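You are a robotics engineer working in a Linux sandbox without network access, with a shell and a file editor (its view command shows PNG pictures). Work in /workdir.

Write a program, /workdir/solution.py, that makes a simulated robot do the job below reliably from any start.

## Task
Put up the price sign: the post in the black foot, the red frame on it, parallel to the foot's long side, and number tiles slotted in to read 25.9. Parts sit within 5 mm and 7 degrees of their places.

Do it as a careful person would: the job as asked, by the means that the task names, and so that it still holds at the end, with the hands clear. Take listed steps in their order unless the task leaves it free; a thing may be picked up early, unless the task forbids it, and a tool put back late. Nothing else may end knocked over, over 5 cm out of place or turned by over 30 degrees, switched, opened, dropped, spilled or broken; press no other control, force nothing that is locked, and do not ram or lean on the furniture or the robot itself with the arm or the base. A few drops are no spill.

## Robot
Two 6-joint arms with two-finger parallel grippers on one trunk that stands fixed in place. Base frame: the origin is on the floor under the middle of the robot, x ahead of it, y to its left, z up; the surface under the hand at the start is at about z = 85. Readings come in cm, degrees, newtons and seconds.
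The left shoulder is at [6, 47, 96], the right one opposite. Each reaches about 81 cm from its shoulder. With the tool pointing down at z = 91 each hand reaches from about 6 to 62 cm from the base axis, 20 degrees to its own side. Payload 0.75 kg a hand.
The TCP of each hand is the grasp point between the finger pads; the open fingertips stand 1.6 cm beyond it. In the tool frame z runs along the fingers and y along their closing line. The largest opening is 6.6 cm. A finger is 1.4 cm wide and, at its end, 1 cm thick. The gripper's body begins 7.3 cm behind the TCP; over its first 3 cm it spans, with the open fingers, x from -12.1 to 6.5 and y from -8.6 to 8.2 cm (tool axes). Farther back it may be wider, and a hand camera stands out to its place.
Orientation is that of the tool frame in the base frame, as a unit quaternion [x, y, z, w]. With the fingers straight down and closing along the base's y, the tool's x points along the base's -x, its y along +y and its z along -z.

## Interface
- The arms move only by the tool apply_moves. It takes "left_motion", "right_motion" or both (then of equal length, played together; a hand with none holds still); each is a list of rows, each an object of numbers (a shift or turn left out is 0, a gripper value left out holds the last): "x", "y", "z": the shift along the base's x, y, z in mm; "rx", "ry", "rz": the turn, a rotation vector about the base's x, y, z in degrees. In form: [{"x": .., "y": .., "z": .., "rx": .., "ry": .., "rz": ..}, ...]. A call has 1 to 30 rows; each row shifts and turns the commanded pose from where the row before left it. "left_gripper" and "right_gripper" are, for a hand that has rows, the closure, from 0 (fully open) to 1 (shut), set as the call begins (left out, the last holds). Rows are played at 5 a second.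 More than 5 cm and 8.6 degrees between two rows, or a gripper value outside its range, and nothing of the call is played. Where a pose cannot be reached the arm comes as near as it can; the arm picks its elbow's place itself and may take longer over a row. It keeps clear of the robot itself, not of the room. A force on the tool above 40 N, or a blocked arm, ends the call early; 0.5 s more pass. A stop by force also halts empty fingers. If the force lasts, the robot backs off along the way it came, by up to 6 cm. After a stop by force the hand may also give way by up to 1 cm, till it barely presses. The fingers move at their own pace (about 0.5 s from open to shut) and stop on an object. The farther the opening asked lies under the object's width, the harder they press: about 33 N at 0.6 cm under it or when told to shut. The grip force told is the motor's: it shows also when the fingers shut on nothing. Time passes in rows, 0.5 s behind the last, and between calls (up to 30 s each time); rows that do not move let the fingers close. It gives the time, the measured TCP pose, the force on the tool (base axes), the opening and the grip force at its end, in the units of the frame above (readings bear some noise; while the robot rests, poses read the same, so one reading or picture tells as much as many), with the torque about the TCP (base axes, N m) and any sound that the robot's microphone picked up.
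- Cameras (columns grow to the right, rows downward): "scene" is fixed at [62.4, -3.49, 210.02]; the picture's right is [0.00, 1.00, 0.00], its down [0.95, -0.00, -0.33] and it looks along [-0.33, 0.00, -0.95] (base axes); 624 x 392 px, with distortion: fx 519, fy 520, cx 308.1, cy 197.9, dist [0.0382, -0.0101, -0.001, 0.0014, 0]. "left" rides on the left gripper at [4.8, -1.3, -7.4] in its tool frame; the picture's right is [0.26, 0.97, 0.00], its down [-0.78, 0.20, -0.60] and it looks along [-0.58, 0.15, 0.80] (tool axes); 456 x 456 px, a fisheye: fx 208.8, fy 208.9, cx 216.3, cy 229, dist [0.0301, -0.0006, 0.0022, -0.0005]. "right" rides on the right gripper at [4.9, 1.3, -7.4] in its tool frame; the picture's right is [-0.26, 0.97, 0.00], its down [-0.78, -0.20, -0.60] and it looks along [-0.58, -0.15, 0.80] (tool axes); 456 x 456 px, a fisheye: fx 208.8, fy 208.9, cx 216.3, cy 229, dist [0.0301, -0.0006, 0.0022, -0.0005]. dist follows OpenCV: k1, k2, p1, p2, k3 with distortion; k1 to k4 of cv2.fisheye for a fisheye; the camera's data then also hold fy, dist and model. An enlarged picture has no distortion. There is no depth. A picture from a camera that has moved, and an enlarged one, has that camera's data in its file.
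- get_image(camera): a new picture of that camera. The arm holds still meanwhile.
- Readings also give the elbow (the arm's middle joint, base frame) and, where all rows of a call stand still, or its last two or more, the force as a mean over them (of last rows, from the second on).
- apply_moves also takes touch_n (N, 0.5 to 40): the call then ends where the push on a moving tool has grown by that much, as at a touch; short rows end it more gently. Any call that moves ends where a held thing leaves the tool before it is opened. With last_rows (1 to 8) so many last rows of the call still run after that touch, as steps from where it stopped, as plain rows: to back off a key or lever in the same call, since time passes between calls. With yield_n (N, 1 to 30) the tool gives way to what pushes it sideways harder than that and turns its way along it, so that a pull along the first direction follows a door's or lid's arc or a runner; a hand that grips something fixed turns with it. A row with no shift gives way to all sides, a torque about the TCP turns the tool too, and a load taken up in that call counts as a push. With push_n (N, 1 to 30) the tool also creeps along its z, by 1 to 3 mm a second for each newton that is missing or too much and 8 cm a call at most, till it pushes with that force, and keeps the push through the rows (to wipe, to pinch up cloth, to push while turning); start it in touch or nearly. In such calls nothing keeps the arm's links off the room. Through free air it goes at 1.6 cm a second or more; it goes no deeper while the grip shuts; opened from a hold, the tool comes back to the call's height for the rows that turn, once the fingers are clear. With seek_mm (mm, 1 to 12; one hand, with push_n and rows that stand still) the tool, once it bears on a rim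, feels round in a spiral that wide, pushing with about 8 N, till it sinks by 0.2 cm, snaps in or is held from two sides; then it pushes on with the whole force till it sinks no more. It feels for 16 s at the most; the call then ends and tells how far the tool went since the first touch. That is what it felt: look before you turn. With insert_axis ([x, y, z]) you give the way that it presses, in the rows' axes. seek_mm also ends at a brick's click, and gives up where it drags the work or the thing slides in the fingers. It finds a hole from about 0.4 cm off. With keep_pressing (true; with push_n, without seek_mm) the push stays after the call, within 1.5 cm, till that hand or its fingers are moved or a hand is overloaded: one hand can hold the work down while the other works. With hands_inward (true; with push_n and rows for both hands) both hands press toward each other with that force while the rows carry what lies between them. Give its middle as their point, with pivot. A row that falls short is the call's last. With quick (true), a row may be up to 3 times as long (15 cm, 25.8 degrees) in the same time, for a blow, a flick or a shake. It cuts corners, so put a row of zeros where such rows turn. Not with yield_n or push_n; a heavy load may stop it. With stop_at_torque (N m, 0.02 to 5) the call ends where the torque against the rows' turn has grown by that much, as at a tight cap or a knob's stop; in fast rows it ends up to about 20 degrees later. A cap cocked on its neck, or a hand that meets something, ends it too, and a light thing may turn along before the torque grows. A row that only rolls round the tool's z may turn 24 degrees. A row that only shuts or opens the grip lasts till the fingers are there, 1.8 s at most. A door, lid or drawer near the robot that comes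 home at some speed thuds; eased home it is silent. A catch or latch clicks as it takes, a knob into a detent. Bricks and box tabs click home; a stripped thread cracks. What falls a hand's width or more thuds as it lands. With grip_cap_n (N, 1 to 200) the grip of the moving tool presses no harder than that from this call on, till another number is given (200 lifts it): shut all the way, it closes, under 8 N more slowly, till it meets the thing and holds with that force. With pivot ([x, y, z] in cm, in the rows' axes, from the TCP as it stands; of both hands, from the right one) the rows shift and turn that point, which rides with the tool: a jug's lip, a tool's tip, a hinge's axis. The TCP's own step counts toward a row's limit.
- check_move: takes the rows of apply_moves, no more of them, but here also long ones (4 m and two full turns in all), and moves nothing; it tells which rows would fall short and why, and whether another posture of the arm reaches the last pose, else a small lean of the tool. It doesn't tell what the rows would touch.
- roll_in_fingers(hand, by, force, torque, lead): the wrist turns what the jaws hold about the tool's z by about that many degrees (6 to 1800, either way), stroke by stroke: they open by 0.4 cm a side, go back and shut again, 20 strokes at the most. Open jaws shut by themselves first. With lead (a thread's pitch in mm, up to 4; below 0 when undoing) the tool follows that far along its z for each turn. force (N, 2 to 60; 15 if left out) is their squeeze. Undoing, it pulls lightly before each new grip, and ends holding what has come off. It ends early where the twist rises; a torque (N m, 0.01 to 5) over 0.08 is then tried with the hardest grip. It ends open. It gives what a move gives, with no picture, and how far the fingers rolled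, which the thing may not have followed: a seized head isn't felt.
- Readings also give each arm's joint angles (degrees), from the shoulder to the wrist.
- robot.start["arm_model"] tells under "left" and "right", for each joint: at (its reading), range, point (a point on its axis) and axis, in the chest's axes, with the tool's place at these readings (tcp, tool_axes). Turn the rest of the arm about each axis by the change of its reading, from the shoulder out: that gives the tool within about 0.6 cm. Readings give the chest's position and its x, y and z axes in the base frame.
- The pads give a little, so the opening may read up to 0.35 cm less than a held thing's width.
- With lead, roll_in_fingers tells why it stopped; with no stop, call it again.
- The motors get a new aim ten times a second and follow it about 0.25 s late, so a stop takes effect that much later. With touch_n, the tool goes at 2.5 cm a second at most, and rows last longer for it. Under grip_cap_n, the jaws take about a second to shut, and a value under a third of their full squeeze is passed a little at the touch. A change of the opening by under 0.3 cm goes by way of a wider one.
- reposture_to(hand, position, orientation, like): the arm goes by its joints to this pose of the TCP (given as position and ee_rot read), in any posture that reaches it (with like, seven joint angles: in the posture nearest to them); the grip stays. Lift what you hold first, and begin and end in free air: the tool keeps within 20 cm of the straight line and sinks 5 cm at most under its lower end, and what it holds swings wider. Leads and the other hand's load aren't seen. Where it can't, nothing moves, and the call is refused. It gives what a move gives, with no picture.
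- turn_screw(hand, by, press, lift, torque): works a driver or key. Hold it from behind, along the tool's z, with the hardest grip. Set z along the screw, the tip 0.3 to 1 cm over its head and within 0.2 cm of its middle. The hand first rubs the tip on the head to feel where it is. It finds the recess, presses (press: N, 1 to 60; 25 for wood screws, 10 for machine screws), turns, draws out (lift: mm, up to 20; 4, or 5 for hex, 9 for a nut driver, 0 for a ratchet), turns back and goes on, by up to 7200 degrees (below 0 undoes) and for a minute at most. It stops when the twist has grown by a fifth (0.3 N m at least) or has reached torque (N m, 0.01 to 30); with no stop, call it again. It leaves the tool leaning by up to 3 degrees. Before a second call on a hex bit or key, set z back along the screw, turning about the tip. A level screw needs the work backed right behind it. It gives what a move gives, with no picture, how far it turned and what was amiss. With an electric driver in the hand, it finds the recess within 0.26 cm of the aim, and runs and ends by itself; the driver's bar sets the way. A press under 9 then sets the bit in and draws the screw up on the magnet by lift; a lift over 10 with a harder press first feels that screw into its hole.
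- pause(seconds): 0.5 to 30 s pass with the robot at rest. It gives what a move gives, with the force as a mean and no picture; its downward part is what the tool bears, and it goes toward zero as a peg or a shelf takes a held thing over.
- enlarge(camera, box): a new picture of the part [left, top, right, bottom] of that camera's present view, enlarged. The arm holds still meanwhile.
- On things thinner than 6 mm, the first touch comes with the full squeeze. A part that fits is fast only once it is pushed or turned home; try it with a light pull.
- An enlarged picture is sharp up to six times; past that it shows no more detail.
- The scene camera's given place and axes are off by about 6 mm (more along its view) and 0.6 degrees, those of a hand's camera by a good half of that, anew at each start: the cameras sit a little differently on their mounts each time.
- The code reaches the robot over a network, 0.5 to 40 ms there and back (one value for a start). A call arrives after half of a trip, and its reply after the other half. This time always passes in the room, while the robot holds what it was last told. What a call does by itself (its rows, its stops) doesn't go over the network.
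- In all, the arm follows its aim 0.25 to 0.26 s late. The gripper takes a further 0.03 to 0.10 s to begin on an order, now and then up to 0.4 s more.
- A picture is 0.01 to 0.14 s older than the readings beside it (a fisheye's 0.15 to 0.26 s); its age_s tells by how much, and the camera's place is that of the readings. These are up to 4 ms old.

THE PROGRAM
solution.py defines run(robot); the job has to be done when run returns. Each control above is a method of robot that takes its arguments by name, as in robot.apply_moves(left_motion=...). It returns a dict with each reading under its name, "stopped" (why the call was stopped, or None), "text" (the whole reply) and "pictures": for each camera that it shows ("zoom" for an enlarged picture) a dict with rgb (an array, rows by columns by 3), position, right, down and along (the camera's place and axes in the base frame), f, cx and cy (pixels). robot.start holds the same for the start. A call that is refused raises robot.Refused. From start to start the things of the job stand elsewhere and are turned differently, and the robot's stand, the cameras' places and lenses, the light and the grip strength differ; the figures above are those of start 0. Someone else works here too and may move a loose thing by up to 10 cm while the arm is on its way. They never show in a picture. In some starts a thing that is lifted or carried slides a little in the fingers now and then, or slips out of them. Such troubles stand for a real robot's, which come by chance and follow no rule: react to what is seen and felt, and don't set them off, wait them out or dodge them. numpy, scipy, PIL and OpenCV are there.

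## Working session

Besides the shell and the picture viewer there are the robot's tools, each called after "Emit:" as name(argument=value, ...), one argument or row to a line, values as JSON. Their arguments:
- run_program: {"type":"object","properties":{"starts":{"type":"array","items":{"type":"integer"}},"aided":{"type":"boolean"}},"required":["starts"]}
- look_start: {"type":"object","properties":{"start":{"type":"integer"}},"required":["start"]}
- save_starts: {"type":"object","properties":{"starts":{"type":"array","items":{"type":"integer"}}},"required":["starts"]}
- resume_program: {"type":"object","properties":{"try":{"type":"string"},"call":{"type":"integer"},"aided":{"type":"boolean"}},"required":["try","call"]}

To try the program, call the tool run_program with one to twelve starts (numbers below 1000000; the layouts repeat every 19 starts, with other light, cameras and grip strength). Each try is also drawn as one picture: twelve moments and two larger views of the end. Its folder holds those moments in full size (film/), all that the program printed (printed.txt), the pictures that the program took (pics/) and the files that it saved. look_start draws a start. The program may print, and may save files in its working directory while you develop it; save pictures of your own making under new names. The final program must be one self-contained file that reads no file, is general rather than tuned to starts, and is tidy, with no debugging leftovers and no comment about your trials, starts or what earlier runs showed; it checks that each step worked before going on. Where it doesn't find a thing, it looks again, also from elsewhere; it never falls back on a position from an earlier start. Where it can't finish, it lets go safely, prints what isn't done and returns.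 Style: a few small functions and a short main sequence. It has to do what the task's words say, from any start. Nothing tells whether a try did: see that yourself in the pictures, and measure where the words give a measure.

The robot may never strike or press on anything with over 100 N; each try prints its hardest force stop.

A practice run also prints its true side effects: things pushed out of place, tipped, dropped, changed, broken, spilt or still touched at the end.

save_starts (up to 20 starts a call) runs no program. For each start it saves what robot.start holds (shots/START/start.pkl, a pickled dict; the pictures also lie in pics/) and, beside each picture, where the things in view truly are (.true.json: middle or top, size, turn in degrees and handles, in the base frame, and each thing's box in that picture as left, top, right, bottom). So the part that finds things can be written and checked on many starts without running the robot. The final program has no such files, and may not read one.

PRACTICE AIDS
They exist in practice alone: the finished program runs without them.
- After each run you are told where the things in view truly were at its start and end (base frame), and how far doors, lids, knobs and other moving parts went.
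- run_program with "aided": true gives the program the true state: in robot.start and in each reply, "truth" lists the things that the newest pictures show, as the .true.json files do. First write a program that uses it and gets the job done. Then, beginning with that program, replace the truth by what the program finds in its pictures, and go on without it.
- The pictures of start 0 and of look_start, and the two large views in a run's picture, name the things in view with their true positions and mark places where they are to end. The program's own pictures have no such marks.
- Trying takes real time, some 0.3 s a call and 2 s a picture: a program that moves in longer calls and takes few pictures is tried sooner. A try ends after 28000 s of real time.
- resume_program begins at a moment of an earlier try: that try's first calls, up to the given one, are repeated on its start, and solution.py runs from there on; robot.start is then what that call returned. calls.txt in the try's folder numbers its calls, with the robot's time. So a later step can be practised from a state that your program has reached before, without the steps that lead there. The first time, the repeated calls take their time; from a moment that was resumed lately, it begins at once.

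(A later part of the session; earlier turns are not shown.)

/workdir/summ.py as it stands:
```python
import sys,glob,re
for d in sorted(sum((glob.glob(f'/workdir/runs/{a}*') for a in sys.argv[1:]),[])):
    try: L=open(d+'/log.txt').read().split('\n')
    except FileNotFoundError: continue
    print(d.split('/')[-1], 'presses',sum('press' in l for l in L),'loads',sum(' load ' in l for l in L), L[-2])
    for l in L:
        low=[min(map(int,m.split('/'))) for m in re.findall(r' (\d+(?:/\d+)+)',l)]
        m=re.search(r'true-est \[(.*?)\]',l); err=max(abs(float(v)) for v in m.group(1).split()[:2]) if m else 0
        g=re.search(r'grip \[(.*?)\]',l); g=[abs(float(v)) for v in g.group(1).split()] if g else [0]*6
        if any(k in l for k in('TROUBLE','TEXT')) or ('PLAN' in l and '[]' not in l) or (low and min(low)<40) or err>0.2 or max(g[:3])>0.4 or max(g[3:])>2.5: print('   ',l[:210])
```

```bash
cd /workdir && python summ.py 031 | cut -c1-190; cat runs/031_start100/log.txt | tail -60 | cut -c1-230
```

```text
031_start100 presses 8 loads 11 [324 632s] END cpu 91
    [141 271s] s020 load tile off [ 0.12  0.25  2.32  1.31  0.12 -0.55] grip [ 0.28 -0.00  0.43  0.00 -0.49 -0.01] 83/82/68/81 58/90/74/100 true-est [ 0.03 -0.03 -0.07] yaw -0 tilts 2 0
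    [168 322s] s022 load tile off [-0.12 -0.22  1.10 -0.41  1.18  0.39] grip [ 0.09 -0.00  0.19 -0.02 -0.40 -0.05] 83/84/41/90 33/68/41/76 true-est [ 0.10 -0.12 -0.93] yaw -0 tilts 2 0
    [200 382s] s024 load tile off [-0.02 -0.25  1.19 -0.46  0.84  0.06] grip [ 0.12 -0.00  0.21 -0.03  0.02 -0.03] 78/83/59/91 37/64/46/70 true-est [ 0.12 -0.09 -0.93] yaw -0 tilts 2 0
    [230 437s] s026 load tile off [-0.00 -0.26  1.26 -0.40 -0.05  0.30] grip [-0.01 -0.00  0.27 -0.04  0.67 -0.02] 85/86/61/90 37/63/57/71 true-est [ 0.15 -0.01 -0.89] yaw -0 tilts 2 0
    [239 461s] TROUBLE the tile does not go in
    [244 472s] TEXT stopped in row 11 (right hand): the held thing left the tool; the commanded pose is now the measured one ['heard: thud, thud', 'stopped in row 11 (right hand): the held t
    [244 472s] TROUBLE the right arm stopped: stopped in row 11 (right hand): the held thing left the tool; the commanded pose is now the measured one
    [263 508s] TROUBLE the fingers missed the tile
    [283 546s] TROUBLE the fingers missed the tile
    [303 584s] TROUBLE the fingers missed the tile
    [323 626s] TROUBLE the fingers missed the tile
    [323 626s] TROUBLE too many setbacks
031_start101 presses 6 loads 11 [316 607s] END cpu 79
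    [37 69s] PLAN 0 [('foot', [-7.0, -4.0], 0)] 5s
    [124 233s] TEXT stopped in row 1 (left hand): the held thing left the tool; the commanded pose is now the measured one ['stopped in row 1 (left hand): the held thing left the tool; the c
    [124 233s] TROUBLE the left arm stopped: stopped in row 1 (left hand): the held thing left the tool; the commanded pose is now the measured one
    [226 425s]   inspect tile [0.62 0.57 0.02] true-est [-0.03 -0.24 -0.11] yaw -0 tilts 3 0
    [249 475s] s033 load tile off [-0.52  0.91  2.49 -2.69 -2.11  0.79] grip [-0.14 -0.00  0.13  0.02  0.57 -0.00] 90/82/32/85 98/100/69/90 true-est [ 0.02 -0.09 -0.05] yaw 0 tilts 6 3
    [293 559s] s038 load tile off [-0.46  0.85  2.16 -2.27 -2.62  0.35] grip [ 0.20  0.00  0.66 -0.13  0.92  0.04] 83/73/57/81 94/45/98/27 true-est [-0.11 -0.17 -0.12] yaw 1 tilts 3 0
    [300 569s] s039 load tile off [ 0.10 -0.02  1.28 -0.39  0.56 -0.15] grip [ 0.24 -0.00  0.56  0.04  0.62  0.02] 83/91/56/74 86/42/86/19 true-est [-0.07 -0.15 -0.16] yaw 0 tilts 1 0
031_start102 presses 5 loads 10 [291 576s] END cpu 74
    [34 67s] PLAN 180 [('foot', [0.0, -4.0], 26)] 3s
    [43 87s] TROUBLE the foot is not where it was
    [53 100s] PLAN 180 [('foot', [0.0, 0.0], 13)] 1s
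031_start103 presses 10 loads 16 [364 723s] END cpu 117
    [34 66s] PLAN 180 [('foot', [-4.0, 0.0], -13)] 13s
    [56 119s] PLAN 180 [('foot', [-4.0, 0.0], 0)] 10s
    [98 217s] s016 load post off [-0.26 -0.45  2.93 -0.56  0.18  0.37] grip [ 0.09 -0.00  0.16  0.04 -0.15 -0.03] 91/68/44/97 76/21/82/18 true-est [-0.11 -0.29 -0.03] yaw 1 tilts 1 0
    [105 226s] s017 load post off [-0.25  0.07  1.37  0.00 -0.03  0.09] grip [ 0.09 -0.00  0.17  0.08 -0.11 -0.06] 100/90/39/98 76/19/85/13 true-est [-0.07 -0.25  0.03] yaw 1 tilts 0 0
    [118 248s] s018 load post off [ 0.03 -0.18  1.17 -0.95 -0.19 -0.65] grip [ 0.13 -0.00  0.04  0.12  0.96 -0.09] 97/84/39/65 64/23/41/23 true-est [-0.02 -0.33  0.03] yaw 2 tilts 2 0
    [131 270s] s019 load post off [ 0.19 -0.10  0.99 -1.19  0.32 -0.38] grip [ 0.08 -0.00  0.10  0.10  2.50 -0.09] 100/85/35/64 67/20/67/16 true-est [-0.06 -0.32  0.01] yaw 1 tilts 2 0
    [144 292s] s020 load post off [0.04 0.24 1.64 0.92 0.16 0.13] grip [ 0.10 -0.00  0.14 -0.02  2.00 -0.00] 98/68/47/65 76/18/63/20 true-est [-0.16 -0.26  0.06] yaw 1 tilts 1 0
    [157 313s] s021 load post off [ 0.08 -0.25  1.08 -1.13  0.43 -0.26] grip [ 0.17 -0.00  0.02 -0.00  3.23 -0.02] 100/84/51/66 74/25/47/26 true-est [-0.06 -0.25  0.02] yaw 1 tilts 3 0
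    [172 340s] s022 load post off [ 0.04 -0.24  1.17 -1.36 -0.24 -0.02] grip [ 0.15 -0.00  0.01  0.07  4.73 -0.06] 100/82/45/63 73/18/47/29 true-est [-0.10 -0.35  0.03] yaw 1 tilts 3 0
    [207 412s] s026 load frame off [-0.77 -0.18  2.74 -0.64  7.05 -0.91] grip [ 0.26  0.01  0.05  0.09 -4.46  0.39] 92/82/85/78 77/74/99/69 true-est [ 0.03  0.09 -0.16] yaw 1 tilts 7 0
    [213 419s] s027 load frame off [-0.57 -0.05  0.56 -0.20  3.56  0.60] grip [ 0.33  0.01  0.09  0.05 -8.40  0.37] 99/91/87/89 86/67/99/69 true-est [ 0.04 -0.01 -0.20] yaw 0 tilts 3 0
    [220 428s] s028 load frame off [-0.08  0.11  1.25  0.44  0.27  0.40] grip [ 0.34  0.01  0.08  0.11 -8.48  0.39] 95/92/82/92 79/67/100/70 true-est [ 0.09  0.09 -0.20] yaw 1 tilts 0 0
    [257 508s] s032 load tile off [ 0.17  0.29  3.08 -1.83 -0.54  0.14] grip [ 0.23 -0.00  0.03  0.03  0.23 -0.01] 96/97/21/93 97/5/98/2 true-est [-0.04  0.26 -0.22] yaw -0 tilts 1 0
    [264 517s] s033 load tile off [ 0.06  0.18  1.17  0.37 -1.00 -0.18] grip [ 0.17 -0.00  0.01  0.05  0.81 -0.02] 97/80/1/63 98/7/95/8 true-est [ 0.06  0.24 -0.21] yaw 0 tilts 1 0
    [299 585s] s037 load tile off [ 0.29 -0.11  2.81 -0.01 -0.95  0.22] grip [ 0.17  0.00  0.20 -0.13  0.74  0.07] 84/91/60/83 90/25/45/15 true-est [-0.04  0.24 -0.49] yaw -0 tilts 1 2
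    [306 595s] s038 load tile off [-0.05  0.04  0.96 -0.29  0.87  0.16] grip [ 0.28 -0.00  0.17  0.06 -0.20 -0.04] 86/86/64/77 74/33/27/23 true-est [-0.09  0.22 -0.44] yaw -0 tilts 1 2
    [319 623s] s039 look left foot [ 0.01  0.04 -0.15 -0.04 -0.10  0.20] 82/12
    [319 623s]   inspect tile [0.07 0.57 0.14] true-est [ 0.18  0.22 -0.03] yaw -1 tilts 0 0
    [341 669s] s042 load tile off [ 0.45  0.40  3.09 -1.05  0.71  1.08] grip [-0.01 -0.00 -0.11  0.13 -0.18 -0.09] 92/80/52/74 92/5/86/1 true-est [-0.06  0.15 -0.27] yaw -0 tilts 1 0
    [348 681s] s043 load tile off [ 0.06  0.01  0.96 -0.04 -1.17  0.07] grip [-0.03 -0.00 -0.07  0.07  1.00 -0.08] 88/84/63/69 79/32/90/21 true-est [-0.06  0.24 -0.15] yaw -1 tilts 1 0
031_start104 presses 5 loads 10 [267 520s] END cpu 77
    [37 67s] PLAN 180 [('foot', [0.0, 0.0], -26)] 1s
    [78 148s] s014 load post off [ 0.30 -0.56  3.67 -1.73  0.33  0.69] grip [-0.19 -0.00  0.03  0.72  0.77 -0.41] 100/98/100/91 94/39/87/45 true-est [-0.10 -0.12 -0.27] yaw 0 tilts 2 0
    [84 155s] s015 load post off [0.04 0.02 0.78 0.00 0.19 0.18] grip [-0.19 -0.00 -0.07  0.63  0.68 -0.38] 97/100/100/82 81/37/84/42 true-est [-0.18 -0.09 -0.38] yaw 1 tilts 1 0
    [160 307s] s024 load tile off [ 0.11 -0.06  2.74 -1.07 -1.21  1.10] grip [-0.13 -0.00 -0.14  0.13  0.30 -0.10] 90/90/8/76 67/18/90/6 true-est [ 0.17  0.06 -0.17] yaw -0 tilts 1 0
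    [167 316s] s025 load tile off [-0.01  0.07  1.13  0.28 -0.21  0.18] grip [-0.18 -0.00 -0.17  0.30  0.50 -0.17] 93/86/34/73 88/38/97/18 true-est [ 0.18  0.05 -0.17] yaw -0 tilts 0 0
    [181 344s] s026 look left foot [-0.11 -0.07 -0.18  0.01 -0.06  0.38] 83/24
    [181 344s]   inspect tile [0.58 0.98 0.09] true-est [-0.02  0.23 -0.02] yaw 2 tilts 2 0
    [202 386s] s029 load tile off [-0.42 -0.01  2.28 -2.01 -0.74  0.37] grip [-0.31 -0.00 -0.05  0.05 -0.91 -0.02] 88/90/48/82 79/35/87/17 true-est [ 0.13  0.13 -0.35] yaw 1 tilts 4 2
    [209 397s] s030 load tile off [-0.01 -0.05  1.37  0.08  0.65 -0.05] grip [-0.37 -0.00 -0.17  0.15 -1.33 -0.04] 87/90/58/71 64/42/64/27 true-est [ 0.15  0.20 -0.47] yaw 0 tilts 3 2
    [222 422s]   inspect tile [0.39 0.99 0.13] true-est [ 0.04  0.22 -0.06] yaw 0 tilts 0 0
    [244 470s] s034 load tile off [-0.15 -0.02  2.28 -1.77 -2.33  0.83] grip [-0.06 -0.00 -0.04  0.22  1.24 -0.09] 79/92/63/91 77/47/63/24 true-est [0.13 0.11 0.02] yaw 0 tilts 3 0
    [251 479s] s035 load tile off [-0.09 -0.04  1.68 -0.17  1.07  0.07] grip [-0.29 -0.00 -0.33 -0.07  0.05  0.02] 77/92/62/88 86/41/89/14 true-est [ 0.16  0.19 -0.38] yaw -0 tilts 0 0
031_start105 presses 5 loads 10 [300 612s] END cpu 68
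    [34 64s] PLAN 180 [('foot', [0.0, 0.0], -65)] 4s
    [172 345s] s023 load tile off [-0.19  0.09  3.16 -1.74 -0.50  0.52] grip [ 0.05  0.00  0.02 -0.01 -0.03  0.00] 96/69/49/80 98/21/100/0 true-est [ 0.02 -0.21  0.01] yaw 0 tilts 2 0
    [181 360s] s024 load tile off [ 0.01  0.08  1.21 -0.15  0.12  0.07] grip [-0.01  0.00  0.01  0.01 -0.17  0.01] 93/66/72/73 98/41/88/25 true-est [-0.01 -0.23  0.06] yaw -0 tilts 0 0
    [221 442s] s028 load tile off [ 0.16  0.04  2.93 -1.79 -0.38  0.89] grip [-0.06  0.00 -0.08  0.01 -0.29 -0.01] 90/85/72/86 98/29/51/23 true-est [-0.17 -0.12 -0.12] yaw 0 tilts 4 3
    [230 457s] s029 load tile off [-0.01  0.16  1.23  0.29 -0.23 -0.33] grip [-0.09 -0.00 -0.00  0.06  0.11 -0.01] 93/89/49/69 100/43/94/21 true-est [-0.07 -0.14 -0.12] yaw 0 tilts 3 3
    [278 563s] s033 load tile off [ 0.23  0.02  3.47 -1.79 -0.54  0.40] grip [-0.08  0.00  0.00 -0.02  0.22  0.00] 90/81/89/73 98/31/42/25 true-est [-0.07 -0.13 -0.11] yaw -0 tilts 2 0
    [284 572s] s034 load tile off [ 0.05  0.13  1.09  0.61  0.13 -0.32] grip [-0.06 -0.00  0.03  0.04 -0.23 -0.02] 92/92/98/73 94/34/86/25 true-est [-0.08 -0.08 -0.01] yaw -1 tilts 1 0
031_start106 presses 6 loads 10 [280 560s] END cpu 69
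    [34 67s] PLAN 0 [('frame', [0.0, 0.0], 60)] 6s
    [187 366s]   inspect tile [0.94 0.94 0.03] true-est [ 0.01 -0.26 -0.00] yaw 2 tilts 2 0
    [215 420s] s029 load tile off [ 0.03  0.11  1.15  0.07 -0.82 -0.44] grip [-0.01 -0.00 -0.07  0.04  0.58  0.02] 88/92/2/86 100/86/98/80 true-est [ 0.09 -0.04 -0.13] yaw -1 tilts 2 2
    [236 466s]   inspect tile [0.94 0.94 0.03] true-est [-0.07 -0.24 -0.07] yaw 1 tilts 2 0
031_start107 presses 5 loads 10 [249 491s] END cpu 55
031_start108 presses 5 loads 10 [276 542s] END cpu 70
    [34 68s] PLAN 180 [('foot', [-4.0, 0.0], 65)] 4s
    [163 323s] s023 load tile off [-0.03 -0.09  2.63 -1.13 -3.37  2.09] grip [ 0.06 -0.00  0.00  0.05  1.61 -0.07] 96/97/15/91 91/91/100/99 true-est [ 0.05  0.12 -0.07] yaw -0 tilts 4 0
    [170 330s] s024 load tile off [-0.02 -0.15  1.59  0.54  0.50  0.02] grip [ 0.05 -0.00 -0.02  0.06  1.90 -0.04] 97/77/0/70 100/91/100/100 true-est [ 0.15  0.10 -0.13] yaw -0 tilts 1 0
031_start109 presses 6 loads 10 [292 597s] END cpu 92
    [37 70s] PLAN 180 [('frame', [0.0, 12.0], 0), ('foot', [-10.0, -6.0], -85)] 10s
    [103 218s] s017 load post off [ 0.20  0.45  3.42  0.26  0.03 -0.36] grip [-0.14 -0.00 -0.04  0.11  0.03 -0.07] 96/100/35/100 100/8/88/14 true-est [ 0.01 -0.19 -0.22] yaw 0 tilts 0 0
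    [109 226s] s018 load post off [-0.16  0.04  1.22  0.12  0.14 -0.27] grip [-0.07 -0.00  0.10  0.10 -0.01 -0.11] 92/93/55/96 95/11/98/13 true-est [ 0.02 -0.13 -0.12] yaw 0 tilts 0 0
    [184 381s] s027 load tile off [ 0.00  0.69  2.95 -0.47  0.86 -0.05] grip [-0.08  0.00  0.11  0.01 -0.27  0.01] 98/84/32/96 88/3/88/3 true-est [ 0.00  0.07 -0.08] yaw 0 tilts 0 0
    [191 390s] s028 load tile off [ 0.16  0.18  0.82 -0.15 -1.89 -0.05] grip [-0.19 -0.00 -0.15  0.21  0.89 -0.10] 98/77/0/49 92/53/35/52 true-est [-0.04  0.04 -0.07] yaw 0 tilts 2 0
    [228 464s] s032 load tile off [ 0.04  0.64  2.84 -0.46  1.00  0.37] grip [-0.10  0.00 -0.07 -0.02 -0.59  0.02] 92/86/45/66 94/0/88/0 true-est [-0.01  0.08 -0.23] yaw 1 tilts 2 2
    [235 474s] s033 load tile off [ 0.02  0.02  0.34  0.01 -1.72 -0.37] grip [-0.02 -0.00  0.12  0.01  0.40 -0.00] 95/73/45/57 95/39/66/33 true-est [-0.00  0.08 -0.02] yaw 1 tilts 3 2
    [270 546s] s037 load tile off [ 0.18  0.54  3.23 -0.73 -0.56 -1.07] grip [-0.02 -0.00 -0.30  0.03  0.58 -0.01] 90/81/81/66 100/0/100/10 true-est [-0.09  0.18 -0.14] yaw 0 tilts 1 0
031_start110 presses 5 loads 10 [270 542s] END cpu 77
    [34 65s] PLAN 180 [('foot', [0.0, -4.0], 26)] 4s
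    [44 85s] s009 look left foot [-0.22  0.10 -0.11 -0.64 -0.09  0.55] 15/86
    [76 156s] s013 load post off [ 0.45 -0.32  3.25 -1.11 -1.45 -1.00] grip [-0.14 -0.00 -0.01  0.02  1.14 -0.01] 75/100/73/100 85/64/29/74 true-est [ 0.15 -0.09 -0.05] yaw -0 tilts 2 0
    [100 198s] s016 look right frame [ 0.12 -0.01 -0.02 -0.42  0.06 -0.03] 64/0
    [157 315s] s023 load tile off [-0.02 -0.12  2.25  1.22 -1.37 -0.02] grip [ 0.42  0.00  0.30 -0.21  0.83  0.16] 94/73/65/79 97/81/93/100 true-est [-0.01 -0.03 -0.21] yaw 0 tilts 2 0
    [247 495s] s033 load tile off [-0.59  0.14  2.46  1.67 -0.49 -0.09] grip [-0.10 -0.00  0.04  0.03  0.21  0.01] 88/69/2/55 100/90/29/93 true-est [0.03 0.11 0.07] yaw 0 tilts 3 0
031_start111 presses 5 loads 10 [300 628s] END cpu 100
    [34 65s] PLAN 180 [('foot', [-7.0, -4.0], 45)] 16s
    [42 96s] TROUBLE the foot is not where it was
    [52 108s] PLAN 180 [('foot', [-7.0, -4.0], 45)] 15s
    [101 222s] s017 load post off [ 0.12  0.18  1.41  0.02  0.12 -0.32] grip [-0.08 -0.00  0.04  0.03 -0.32 -0.01] 100/86/27/77 86/97/83/96 true-est [-0.06  0.05 -0.11] yaw 0 tilts 0 0
    [142 301s] s022 load frame off [-0.04 -0.02  0.59 -0.43  0.62 -0.02] grip [ 0.20  0.01 -0.18 -0.92 -0.09  0.11] 95/91/95/95 98/61/100/36 true-est [-0.01  0.00 -0.14] yaw 0 tilts 1 0
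    [188 396s] s027 load tile off [ 0.02 -0.00  0.94 -0.39 -1.19  0.19] grip [-0.04  0.00  0.01 -0.24  0.29  0.04] 97/88/21/82 98/94/67/100 true-est [ 0.05 -0.05  0.04] yaw -0 tilts 1 0
    [256 533s] s033 look left foot [-0.05 -0.01 -0.24 -0.02 -0.14 -0.08] 83/13
[55 102s] s010 load post off [ 0.03 -0.63  2.91 -0.18  1.23 -0.24] grip [ 0.04 -0.00 -0.10  0.17 -0.86 -0.04] 85/100/53/100 82/88/47/95 true-est [-0.02 -0.13 -0.30] yaw 0 tilts 2 0
[64 115s] s011 load post off [-0.07 -0.00  0.78 -0.11 -0.08 -0.12] grip [ 0.15 -0.00  0.13  0.24 -0.85 -0.09] 96/100/40/100 84/93/66/91 true-est [ 0.03 -0.08 -0.18] yaw 0 tilts 1 0
[71 131s]   press (0.07 0.07 3.08|3) (-0.00 0.14 2.00|2) (-0.01 0.16 0.82|3) (0.02 0.16 0.17|9) (0.07 0.34 0.17|12)
[76 136s] s012 look left foot [ 0.16 -0.28 -0.41  0.54  0.53 -0.18] 83/84
[76 136s]   inspect post [0.91 0.95 0.05] true-est [0.00 0.00 0.00] yaw 0 tilts 0 0
[76 136s] PLAN 0 [] 0s
[76 136s] GRASP frame right x 3.7 heading -180 tilt 50 strain 0.00
[82 148s] s013 look right frame [ 0.18 -0.07 -0.15 -0.62  0.37 -0.04] 97/40
[86 154s] s014 look right frame [ 0.20 -0.06  0.08 -0.15  0.35  0.01] 83/80
[89 163s]   held 1.07 [0.15 0.00 0.02 0.00 0.24 0.00]
[94 182s]   see left aside 11 tilt 60 dist 17 strain 0.00
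[99 184s] s015 load frame off [-0.14  0.37  2.72  1.67  0.53 -0.27] grip [ 0.15 -0.00  0.07  0.55  0.30  0.12] 89/95/79/97 51/86/95/90 true-est [ 0.01  0.18 -0.17] yaw -1 tilts 2 0
[106 193s] s016 load frame off [-0.14 -0.15  1.25  0.15 -0.36 -0.25] grip [ 0.18 -0.00  0.02  0.64  0.36  0.14] 83/80/58/100 76/86/98/97 true-est [-0.10  0.15 -0.20] yaw 0 tilts 1 0
[113 210s]   press (-0.07 0.08 2.74|4) (-0.08 0.15 1.43|2) (-0.02 0.08 0.28|2) (-0.15 0.07 0.10|4) (-0.19 0.02 0.10|6)
[118 216s] s017 look left foot [ 0.31 -0.20 -0.17 -0.15  0.36  0.20] 93/87
[118 216s]   inspect frame [0.95 0.86 0.01] true-est [ 0.02 -0.08 -0.10] yaw 1 tilts 0 0
[118 216s] GRASP tile right x 0.6 heading -180 tilt 50 strain 0.07
[125 236s] s018 look right holder [0.05 0.44 0.06 0.02 0.14 0.32] 72/64
[129 243s] s019 look right holder [0.02 0.44 0.09 0.12 0.28 0.11] 80/77
[131 249s]   held 0.3 [ 0.09  0.00  0.07  0.00 -0.20  0.00]
[136 270s]   see left aside 0 tilt 50 dist 21 strain 0.16
[141 271s] s020 load tile off [ 0.12  0.25  2.32  1.31  0.12 -0.55] grip [ 0.28 -0.00  0.43  0.00 -0.49 -0.01] 83/82/68/81 58/90/74/100 true-est [ 0.03 -0.03 -0.07] yaw -0 tilts 2 0
[150 286s] s021 load tile off [ 0.12  0.04  1.63 -0.03 -0.48  0.12] grip [ 0.07 -0.00  0.20  0.05  0.22 -0.07] 84/82/68/81 45/71/63/82 true-est [ 0.11 -0.11 -0.97] yaw -0 tilts 1 0
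[160 312s]   press (0.05 -0.02 5.14|3) (-0.01 0.07 3.92|3) (-0.00 0.01 3.04|4) (0.04 0.08 1.81|3) (-0.09 0.10 1.03|5) (-0.32 -0.03 0.96|9)
[168 322s] s022 load tile off [-0.12 -0.22  1.10 -0.41  1.18  0.39] grip [ 0.09 -0.00  0.19 -0.02 -0.40 -0.05] 83/84/41/90 33/68/41/76 true-est [ 0.10 -0.12 -0.93] yaw -0 tilts 2 0
[176 342s]   press (0.02 0.01 5.16|4) (0.02 -0.03 3.96|3) (-0.07 0.00 2.97|3) (-0.06 -0.01 1.85|3) (-0.21 0.01 0.93|5) (-0.39 -0.04 0.88|9)
[184 352s] s023 load tile off [ 0.00 -0.14  1.18  0.10 -1.54  0.06] grip [ 0.04 -0.00  0.21  0.01  0.66 -0.05] 77/82/59/91 52/60/70/77 true-est [ 0.11 -0.08 -0.92] yaw -0 tilts 2 0
[192 373s]   press (-0.01 0.12 5.02|3) (0.02 0.12 4.01|2) (0.04 0.12 2.84|0) (0.06 0.11 1.87|2) (-0.12 0.05 0.99|4) (-0.41 -0.04 0.94|9)
[200 382s] s024 load tile off [-0.02 -0.25  1.19 -0.46  0.84  0.06] grip [ 0.12 -0.00  0.21 -0.03  0.02 -0.03] 78/83/59/91 37/64/46/70 true-est [ 0.12 -0.09 -0.93] yaw -0 tilts 2 0
[208 402s]   press (0.05 -0.17 5.19|4) (0.06 -0.22 3.97|3) (-0.00 -0.25 2.95|3) (-0.05 -0.21 1.86|3) (-0.19 -0.21 0.86|4) (-0.35 -0.27 0.80|8)
[218 418s] s025 load tile off [-0.04  0.01  1.08 -0.00 -0.67 -0.03] grip [ 0.00 -0.00  0.26  0.10  0.85 -0.09] 85/74/63/86 48/70/64/79 true-est [ 0.20 -0.05 -0.90] yaw 0 tilts 2 0
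[222 429s]   press (0.07 -0.00 5.31|3) (-0.20 -0.02 5.27|9)
[230 437s] s026 load tile off [-0.00 -0.26  1.26 -0.40 -0.05  0.30] grip [-0.01 -0.00  0.27 -0.04  0.67 -0.02] 85/86/61/90 37/63/57/71 true-est [ 0.15 -0.01 -0.89] yaw -0 tilts 2 0
[238 458s]   press (-0.18 -0.00 5.19|3) (-0.15 -0.09 4.20|3) (-0.16 -0.00 2.75|1) (-0.15 -0.03 1.85|3) (-0.37 -0.04 0.89|4) (-0.57 -0.24 0.82|8)
[239 461s] TROUBLE the tile does not go in
[244 472s] TEXT stopped in row 11 (right hand): the held thing left the tool; the commanded pose is now the measured one ['heard: thud, thud', 'stopped in row 11 (right hand): the held thing left the tool; the commanded pose is no
[244 472s] TROUBLE the right arm stopped: stopped in row 11 (right hand): the held thing left the tool; the commanded pose is now the measured one
[244 472s] s027 survey ('foot', [31.1, -1.4], 172) ('frame', [31.1, -1.6], 171) ('holder', [38.5, -28.1], -86) [ 22.40 -40.28  49.60  26.80]
[251 479s] s028 survey ('foot', [31.2, -1.4], 172) ('frame', [31.2, -1.5], 171) ('holder', [38.5, -28.1], -86) [ 22.40 -40.28  49.60  26.80]
[251 479s] GRASP tile right x 0.6 heading -180 tilt 50 strain 0.05
[256 493s] s029 look right holder [-0.00  0.27 -0.04  0.04  0.14  0.11] 76/56
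[260 500s] s030 look right holder [-0.01  0.22  0.06  0.06  0.10 -0.00] 76/68
[263 508s] TROUBLE the fingers missed the tile
[271 518s] s031 survey ('foot', [31.2, -1.4], 172) ('frame', [31.2, -1.5], 171) ('holder', [38.5, -28.1], -86) [ 22.40 -40.28  49.60  26.80]
[271 518s] GRASP tile right x 0.6 heading -180 tilt 50 strain 0.05
[276 532s] s032 look right holder [-0.02  0.23 -0.02  0.04  0.17  0.15] 76/55
[280 538s] s033 look right holder [-0.02  0.18  0.03  0.04  0.15  0.06] 74/64
[283 546s] TROUBLE the fingers missed the tile
[291 557s] s034 survey ('foot', [31.2, -1.4], 172) ('frame', [31.2, -1.5], 171) ('holder', [38.5, -28.1], -86) [ 22.40 -40.28  49.60  26.80]
[291 557s] GRASP tile right x 0.6 heading -180 tilt 50 strain 0.05
[296 569s] s035 look right holder [-0.03  0.17 -0.05  0.04  0.12 -0.02] 77/51
[300 576s] s036 look right holder [-0.01  0.09  0.03  0.05  0.21  0.03] 77/59
[303 584s] TROUBLE the fingers missed the tile
[311 595s] s037 survey ('foot', [31.2, -1.4], 172) ('frame', [31.2, -1.5], 171) ('holder', [38.5, -28.1], -86) [ 22.40 -40.28  49.60  26.80]
[311 595s] GRASP tile right x 0.6 heading -180 tilt 50 strain 0.05
[316 610s] s038 look right holder [-0.01  0.16 -0.06  0.00 -0.02  0.00] 78/46
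[320 617s] s039 look right holder [-0.00  0.12  0.09  0.04  0.05 -0.09] 76/68
[323 626s] TROUBLE the fingers missed the tile
[323 626s] TROUBLE too many setbacks
[324 632s] END cpu 91
```

View /workdir/runs/031_start100/film.png

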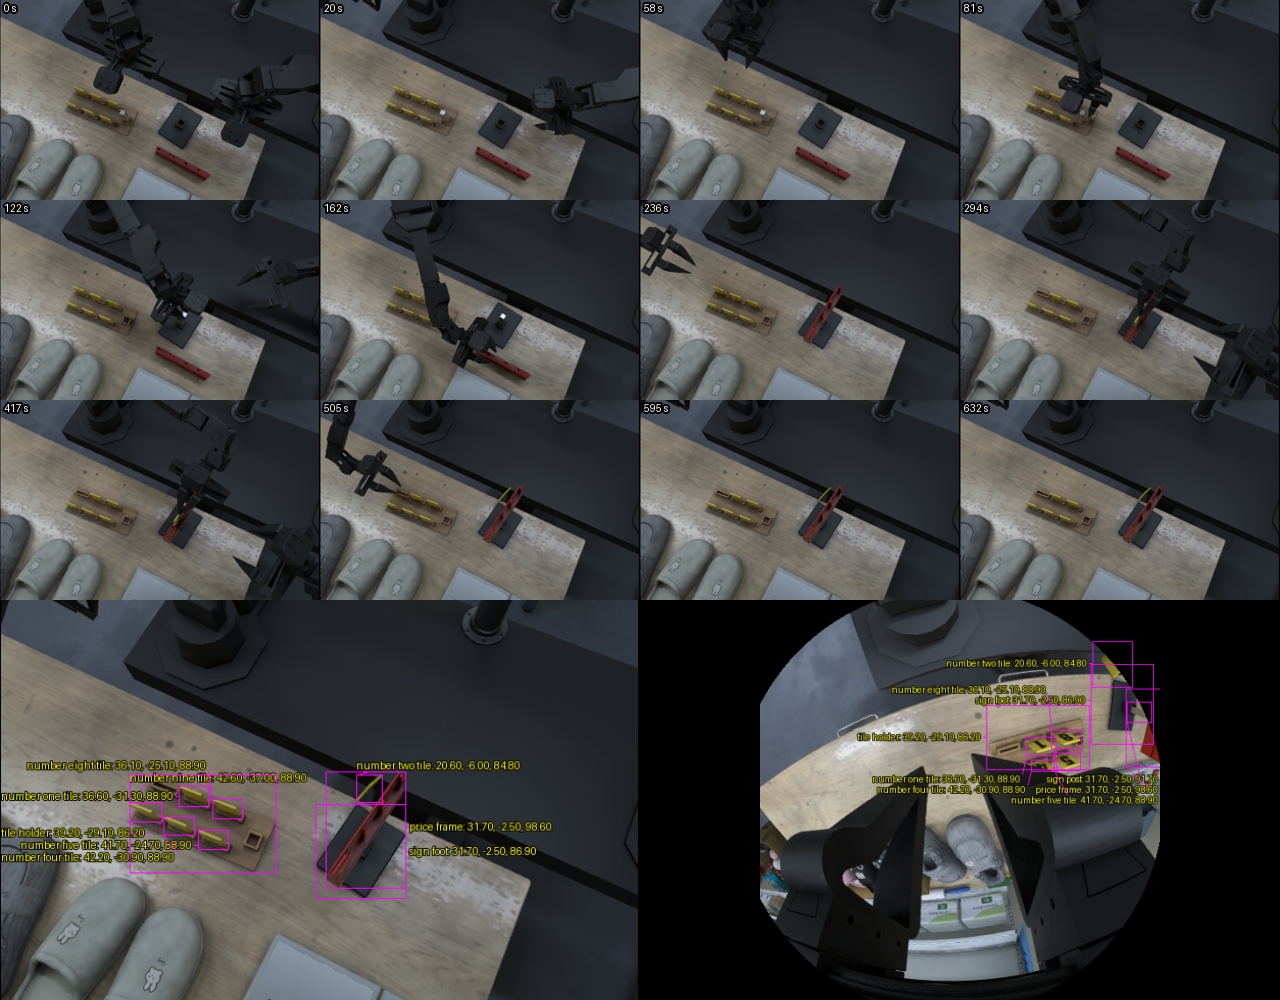

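```bash
cd /workdir && cat replay.py t18.py t16.py | head -120; python replay.py 031_start100 21; sed -n 28,48p runs/031_start101/log.txt | cut -c1-220
```

```text
"""python replay.py RUN N [N...] : re-run saved looks with the present sources; overlay in tmp/a.jpg (after=as the run left it)"""
import sys,os,glob,json
os.chdir('/workdir/tmp')
exec(''.join(open(f).read() for f in sorted(glob.glob('/workdir/src/[a-y]_*.py')))+open('/workdir/hooks.py').read())
os.chdir('/workdir'); _log=sys.stdout
def loadpic(path):
    d=json.load(open(path+'.json')); d['rgb']=cv2.imread(path+'.png')[...,::-1].copy(); return d
def overlay(pic,bodies,hiding=(),scale=1.4,gamma=0.7):
    im=(255*(pic.rgb[...,::-1]/255.)**gamma).astype(np.uint8)
    im=cv2.resize(im,None,fx=scale,fy=scale,interpolation=cv2.INTER_CUBIC)
    e=Edges(pic,list(bodies),hiding); found,st=nearest_peaks(e.evidence(0.6),np.zeros(len(e.owner)),3.0)
    for p,f,s in zip(e.start,found,st):
        cv2.circle(im,tuple(np.rint(((p+0.5)*scale-0.5)*16).astype(int)),15,(0,255,0) if abs(f)<2.5 and s>0.2 else (255,0,255),-1,cv2.LINE_AA,4)
    return im
class Fake(_Robot):
    def __init__(s,run,replies):
        s.files=sorted((f[:-4] for f in glob.glob(f'/workdir/runs/{run}/pics/*.png') if not os.path.basename(f).startswith('000_')),key=lambda f:int(os.path.basename(f).split('_')[0])); s.replies=list(replies); s.run=run; s.taken=[]
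    def __getattr__(s,name):
        def call(**k):
            pic=name in('get_image','enlarge')
            if not s.replies: raise Trouble('no more recorded replies')
            def ok(r):
                if (r[1] is not None)!=pic: return False
                if not pic: return True
                f=s.files[r[1]-1]
                if name=='get_image': return f.endswith(k['camera'])
                return f.endswith('zoom') and np.linalg.norm(np.subtract(json.load(open(f+'.json'))['position'],s.cams[k['camera']].world[:3,3]))<6
            r=next((r for r in s.replies if ok(r)),None)
            if r is None: raise Trouble('no more recorded replies')
            s.replies=[q for q in s.replies if q is not r]
            if not pic: return r[0]
            d=loadpic(s.files[r[1]-1]); s.taken.append(Picture(d,s.cams[k['camera']]))
            return {**r[0],'pictures':{'zoom' if name=='enlarge' else k['camera']:d}}
        return call
def load(run,n,after=False):
    run=os.path.basename(glob.glob(f'/workdir/runs/{run}*')[0])
    name,before,replies,aft,truth=pickle.load(open(f'/workdir/runs/{run}/s{int(n):03d}.pkl','rb'))
    robot=Fake(run,replies); args=_loads(aft if after else before,robot); _state['truth']=truth
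    arms=args[0].arms if hasattr(args[0],'arms') else [args[0]]
    robot.cams={a.side:a.camera for a in arms}
    if hasattr(args[0],'arms'): robot.cams['scene']=args[0].scene
    for k,c in robot.cams.items():
        f=f'/workdir/runs/{run}/pics/000_{k}.png'
        if os.path.exists(f): c.first.rgb=cv2.imread(f)[...,::-1].copy()
    return name,args,robot
def draw(robot,args,path='/workdir/tmp/a.jpg',pick=None,scale=1.4):
    bench=args[0]; bodies=(bench.parts+[f for a in bench.arms for f in a.fingers]) if hasattr(bench,'arms') else bench.fingers
    pics=robot.taken if pick is None else [robot.taken[i] for i in pick]
    ims=[overlay(p,bodies,bench.bodies,scale) for p in pics]
    h=max(i.shape[0] for i in ims); w=max(i.shape[1] for i in ims); ims=[np.pad(i,((0,h-i.shape[0]),(0,w-i.shape[1]),(0,0))) for i in ims]
    if len(ims)>1 and len(ims)%2: ims.append(0*ims[0])
    cv2.imwrite(path,np.vstack([np.hstack(ims[i:i+2]) for i in range(0,len(ims),2)]))
def replay(run,n):
    name,args,robot=load(run,n); _state['n']=int(n)-1; os.chdir('/workdir/tmp')
    try: globals()[name](*args)
    except Trouble as e: pass
    os.chdir('/workdir'); return robot,args
if __name__=='__main__':
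    for n in sys.argv[2:]: robot,args=replay(sys.argv[1],n)
    draw(robot,args)
"""cache the state before the last joint fit of each load look"""
from replay import *
import replay,re,io
k=int(sys.argv[1]); os.makedirs('tmp/cache',exist_ok=True)
runs=sorted(sum((glob.glob(f'runs/{p}*') for p in sys.argv[2:]),[]))
jobs=[(os.path.basename(run),int(m.group(1)),m.group(2)) for run in runs for m in re.finditer(r's(\d+) load (\w+)',open(run+'/log.txt').read())][k::2]
replay._log=io.StringIO(); f0=replay.fit
class Done(Exception): pass
for run,n,what in jobs:
    out=f'/workdir/tmp/cache/{what}_{run}_{n}.pkl'
    if os.path.exists(out): continue
    name,args,robot=load(run,n); bench,arm,seat=args
    if not hasattr(bench,'setbacks'): bench.setbacks=0
    def f(pics,*a,**k):
        if len(pics)==4:
            pickle.dump((replay._dumps((bench,arm,seat,pics)),[p.rgb for p in pics],replay._state['truth']),open(out,'wb')); raise Done
        f0(pics,*a,**k)
    replay.fit=f; os.chdir('tmp')
    try: look_at_load(*args)
    except (Done,Trouble): pass
    os.chdir('/workdir')
"""replay all load looks; print true-est errors"""
from replay import *
import replay,re,io
k=int(sys.argv[1]); out=[]
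runs=sorted(sum((glob.glob(f'runs/{p}*') for p in sys.argv[3:]),[]))
jobs=[(os.path.basename(run),int(m.group(1)),m.group(0)) for run in runs for m in re.finditer(r's(\d+) load .*',open(run+'/log.txt').read())][k::2]
for run,n,old in jobs:
    replay._log=io.StringIO(); t=replay._time.time()
    try: replay.replay(run,n)
    except Exception as e: print(run,n,repr(e)); os.chdir('/workdir'); continue
    out.append((run,n,old,replay._log.getvalue().strip(),replay._time.time()-t))
    pickle.dump(out,open(f'tmp/{sys.argv[2]}{k}.pkl','wb'))
[0 0s] s021 load tile off [ 0.12  0.04  1.63 -0.03 -0.48  0.12] grip [ 0.07 -0.00  0.20  0.05  0.22 -0.07] 84/82/68/81 45/71/63/82 true-est [ 0.11 -0.11 -0.97] yaw -0 tilts 1 0
[97 181s] s016 load post off [ 0.06  0.54  1.61  2.01 -0.31 -0.34] grip [-0.10  0.00  0.01 -0.25 -1.79  0.05] 97/100/61/100 89/94/55/93 true-est [ 0.03 -0.04 -0.01] yaw 0 tilts 1 0
[104 196s]   press (0.04 0.12 3.03|4) (-0.01 0.10 2.01|4) (0.00 0.15 0.79|3) (-0.02 0.12 -0.07|5) (-0.02 0.24 -0.09|10)
[109 201s] s017 look left foot [-0.16 -0.12 -0.08  0.26 -0.40  0.01] 92/45
[109 201s]   inspect post [0.37 0.36 0.73] true-est [ 0.04 -0.09  0.00] yaw 0 tilts 0 0
[109 201s] PLAN 0 [] 0s
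[109 201s] GRASP frame left x -7.1 heading -180 tilt 0 strain 0.00
[115 215s] s018 look left frame [ 0.44  0.25  0.01 -0.32  0.14  0.03] 92/89
[119 221s] s019 look left frame [ 0.50  0.26  0.11 -0.11  0.11 -0.07] 98/94
[122 228s]   held 1.05 [0.07 0.00 0.08 0.00 0.25 0.00]
[124 233s] TEXT stopped in row 1 (left hand): the held thing left the tool; the commanded pose is now the measured one ['stopped in row 1 (left hand): the held thing left the tool; the commanded pose is now the measured 
[124 233s] TROUBLE the left arm stopped: stopped in row 1 (left hand): the held thing left the tool; the commanded pose is now the measured one
[132 240s] s020 survey ('foot', [31.5, 4.5], -111) ('frame', [39.2, 26.1], 148) ('holder', [39.6, -16.3], -56) [ 24.40 -36.00  50.80  41.60]
[132 240s] PLAN 0 [] 0s
[132 240s] GRASP frame left x -7.1 heading -180 tilt 0 strain 0.00
[137 252s] s021 look left frame [ 0.18  0.13  0.03 -0.23  0.31  0.15] 94/89
[141 258s] s022 look left frame [ 0.27  0.12  0.18 -0.28  0.09  0.19] 92/93
[144 266s]   held 1.07 [0.11 0.00 0.13 0.00 0.09 0.00]
[149 287s]   see right aside 29 tilt 60 dist 16 strain 0.90
[154 288s] s023 load frame off [-0.22 -0.21  2.40 -1.17  1.84 -0.16] grip [0.08 0.01 0.06 0.04 0.21 0.14] 88/98/100/97 90/93/87/92 true-est [-0.03  0.05  0.05] yaw 0 tilts 2 0
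[161 296s] s024 load frame off [ 0.03  0.21  1.17 -1.02 -0.04  0.51] grip [0.08 0.01 0.11 0.07 0.33 0.13] 93/100/100/100 77/92/97/86 true-est [-0.09  0.10 -0.02] yaw -1 tilts 1 0
[170 318s]   press (0.00 0.07 2.67|3) (-0.01 0.08 1.51|3) (-0.05 0.00 0.36|1) (0.05 -0.01 0.00|2) (0.08 0.09 -0.00|4)
```

View /workdir/tmp/a.jpg

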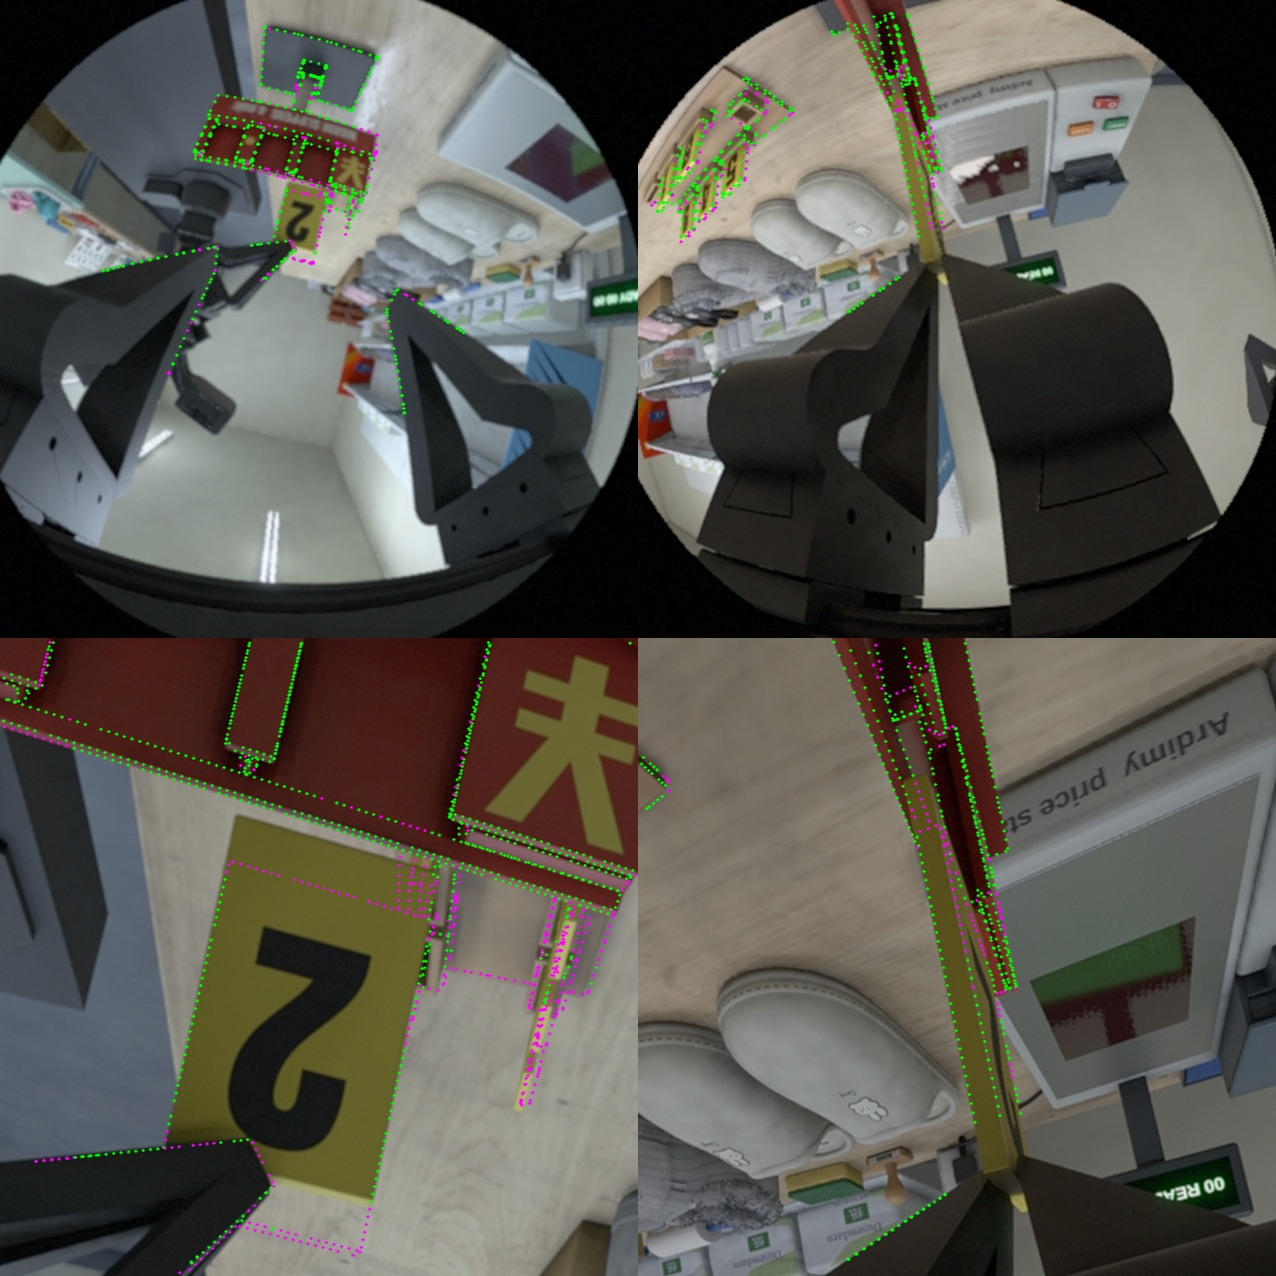

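```bash
cd /workdir && grep -h mount runs/031_start10[3459]/log.txt runs/031_start10[678]/log.txt| cut -c1-120; python replay.py 031_start103 33
```

```text
[10 18s] s002 mount left [ 4.67 -0.59 -7.29] ['1.00', '1.00', '1.00']
[18 32s] s004 mount right [ 4.83  1.21 -7.47] ['0.77', '0.76', '0.76']
[10 21s] s002 mount left [ 4.52 -1.31 -7.59] ['0.79', '0.87', '0.78']
[18 33s] s004 mount right [ 4.58  1.29 -7.53] ['0.78', '0.69', '0.67']
[10 19s] s002 mount left [ 4.87 -1.51 -7.85] ['0.99', '1.00', '0.96']
[18 31s] s004 mount right [ 4.29  1.30 -7.49] ['0.65', '0.59', '0.56']
[10 19s] s002 mount left [ 4.24 -1.22 -7.32] ['0.81', '0.88', '0.89']
[18 33s] s004 mount right [ 4.70  1.43 -7.49] ['0.78', '0.84', '0.81']
[10 20s] s002 mount left [ 4.95 -1.47 -7.48] ['0.99', '1.00', '1.00']
[18 34s] s004 mount right [ 4.74  0.86 -7.75] ['1.00', '1.00', '1.00']
[10 24s] s002 mount left [ 4.98 -1.10 -7.48] ['0.99', '1.00', '1.00']
[18 38s] s004 mount right [ 4.85  1.28 -7.14] ['1.00', '0.98', '0.96']
[10 20s] s002 mount left [ 4.52 -1.19 -7.45] ['0.83', '1.00', '0.99']
[18 33s] s004 mount right [ 4.77  1.22 -7.60] ['0.83', '0.86', '0.83']
[0 0s] s033 load tile off [ 0.06  0.18  1.17  0.37 -1.00 -0.18] grip [ 0.17 -0.00  0.01  0.05  0.81 -0.02] 97/80/1/63 98/7/95/8 true-est [ 0.06  0.24 -0.21] yaw 0 tilts 1 0
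```

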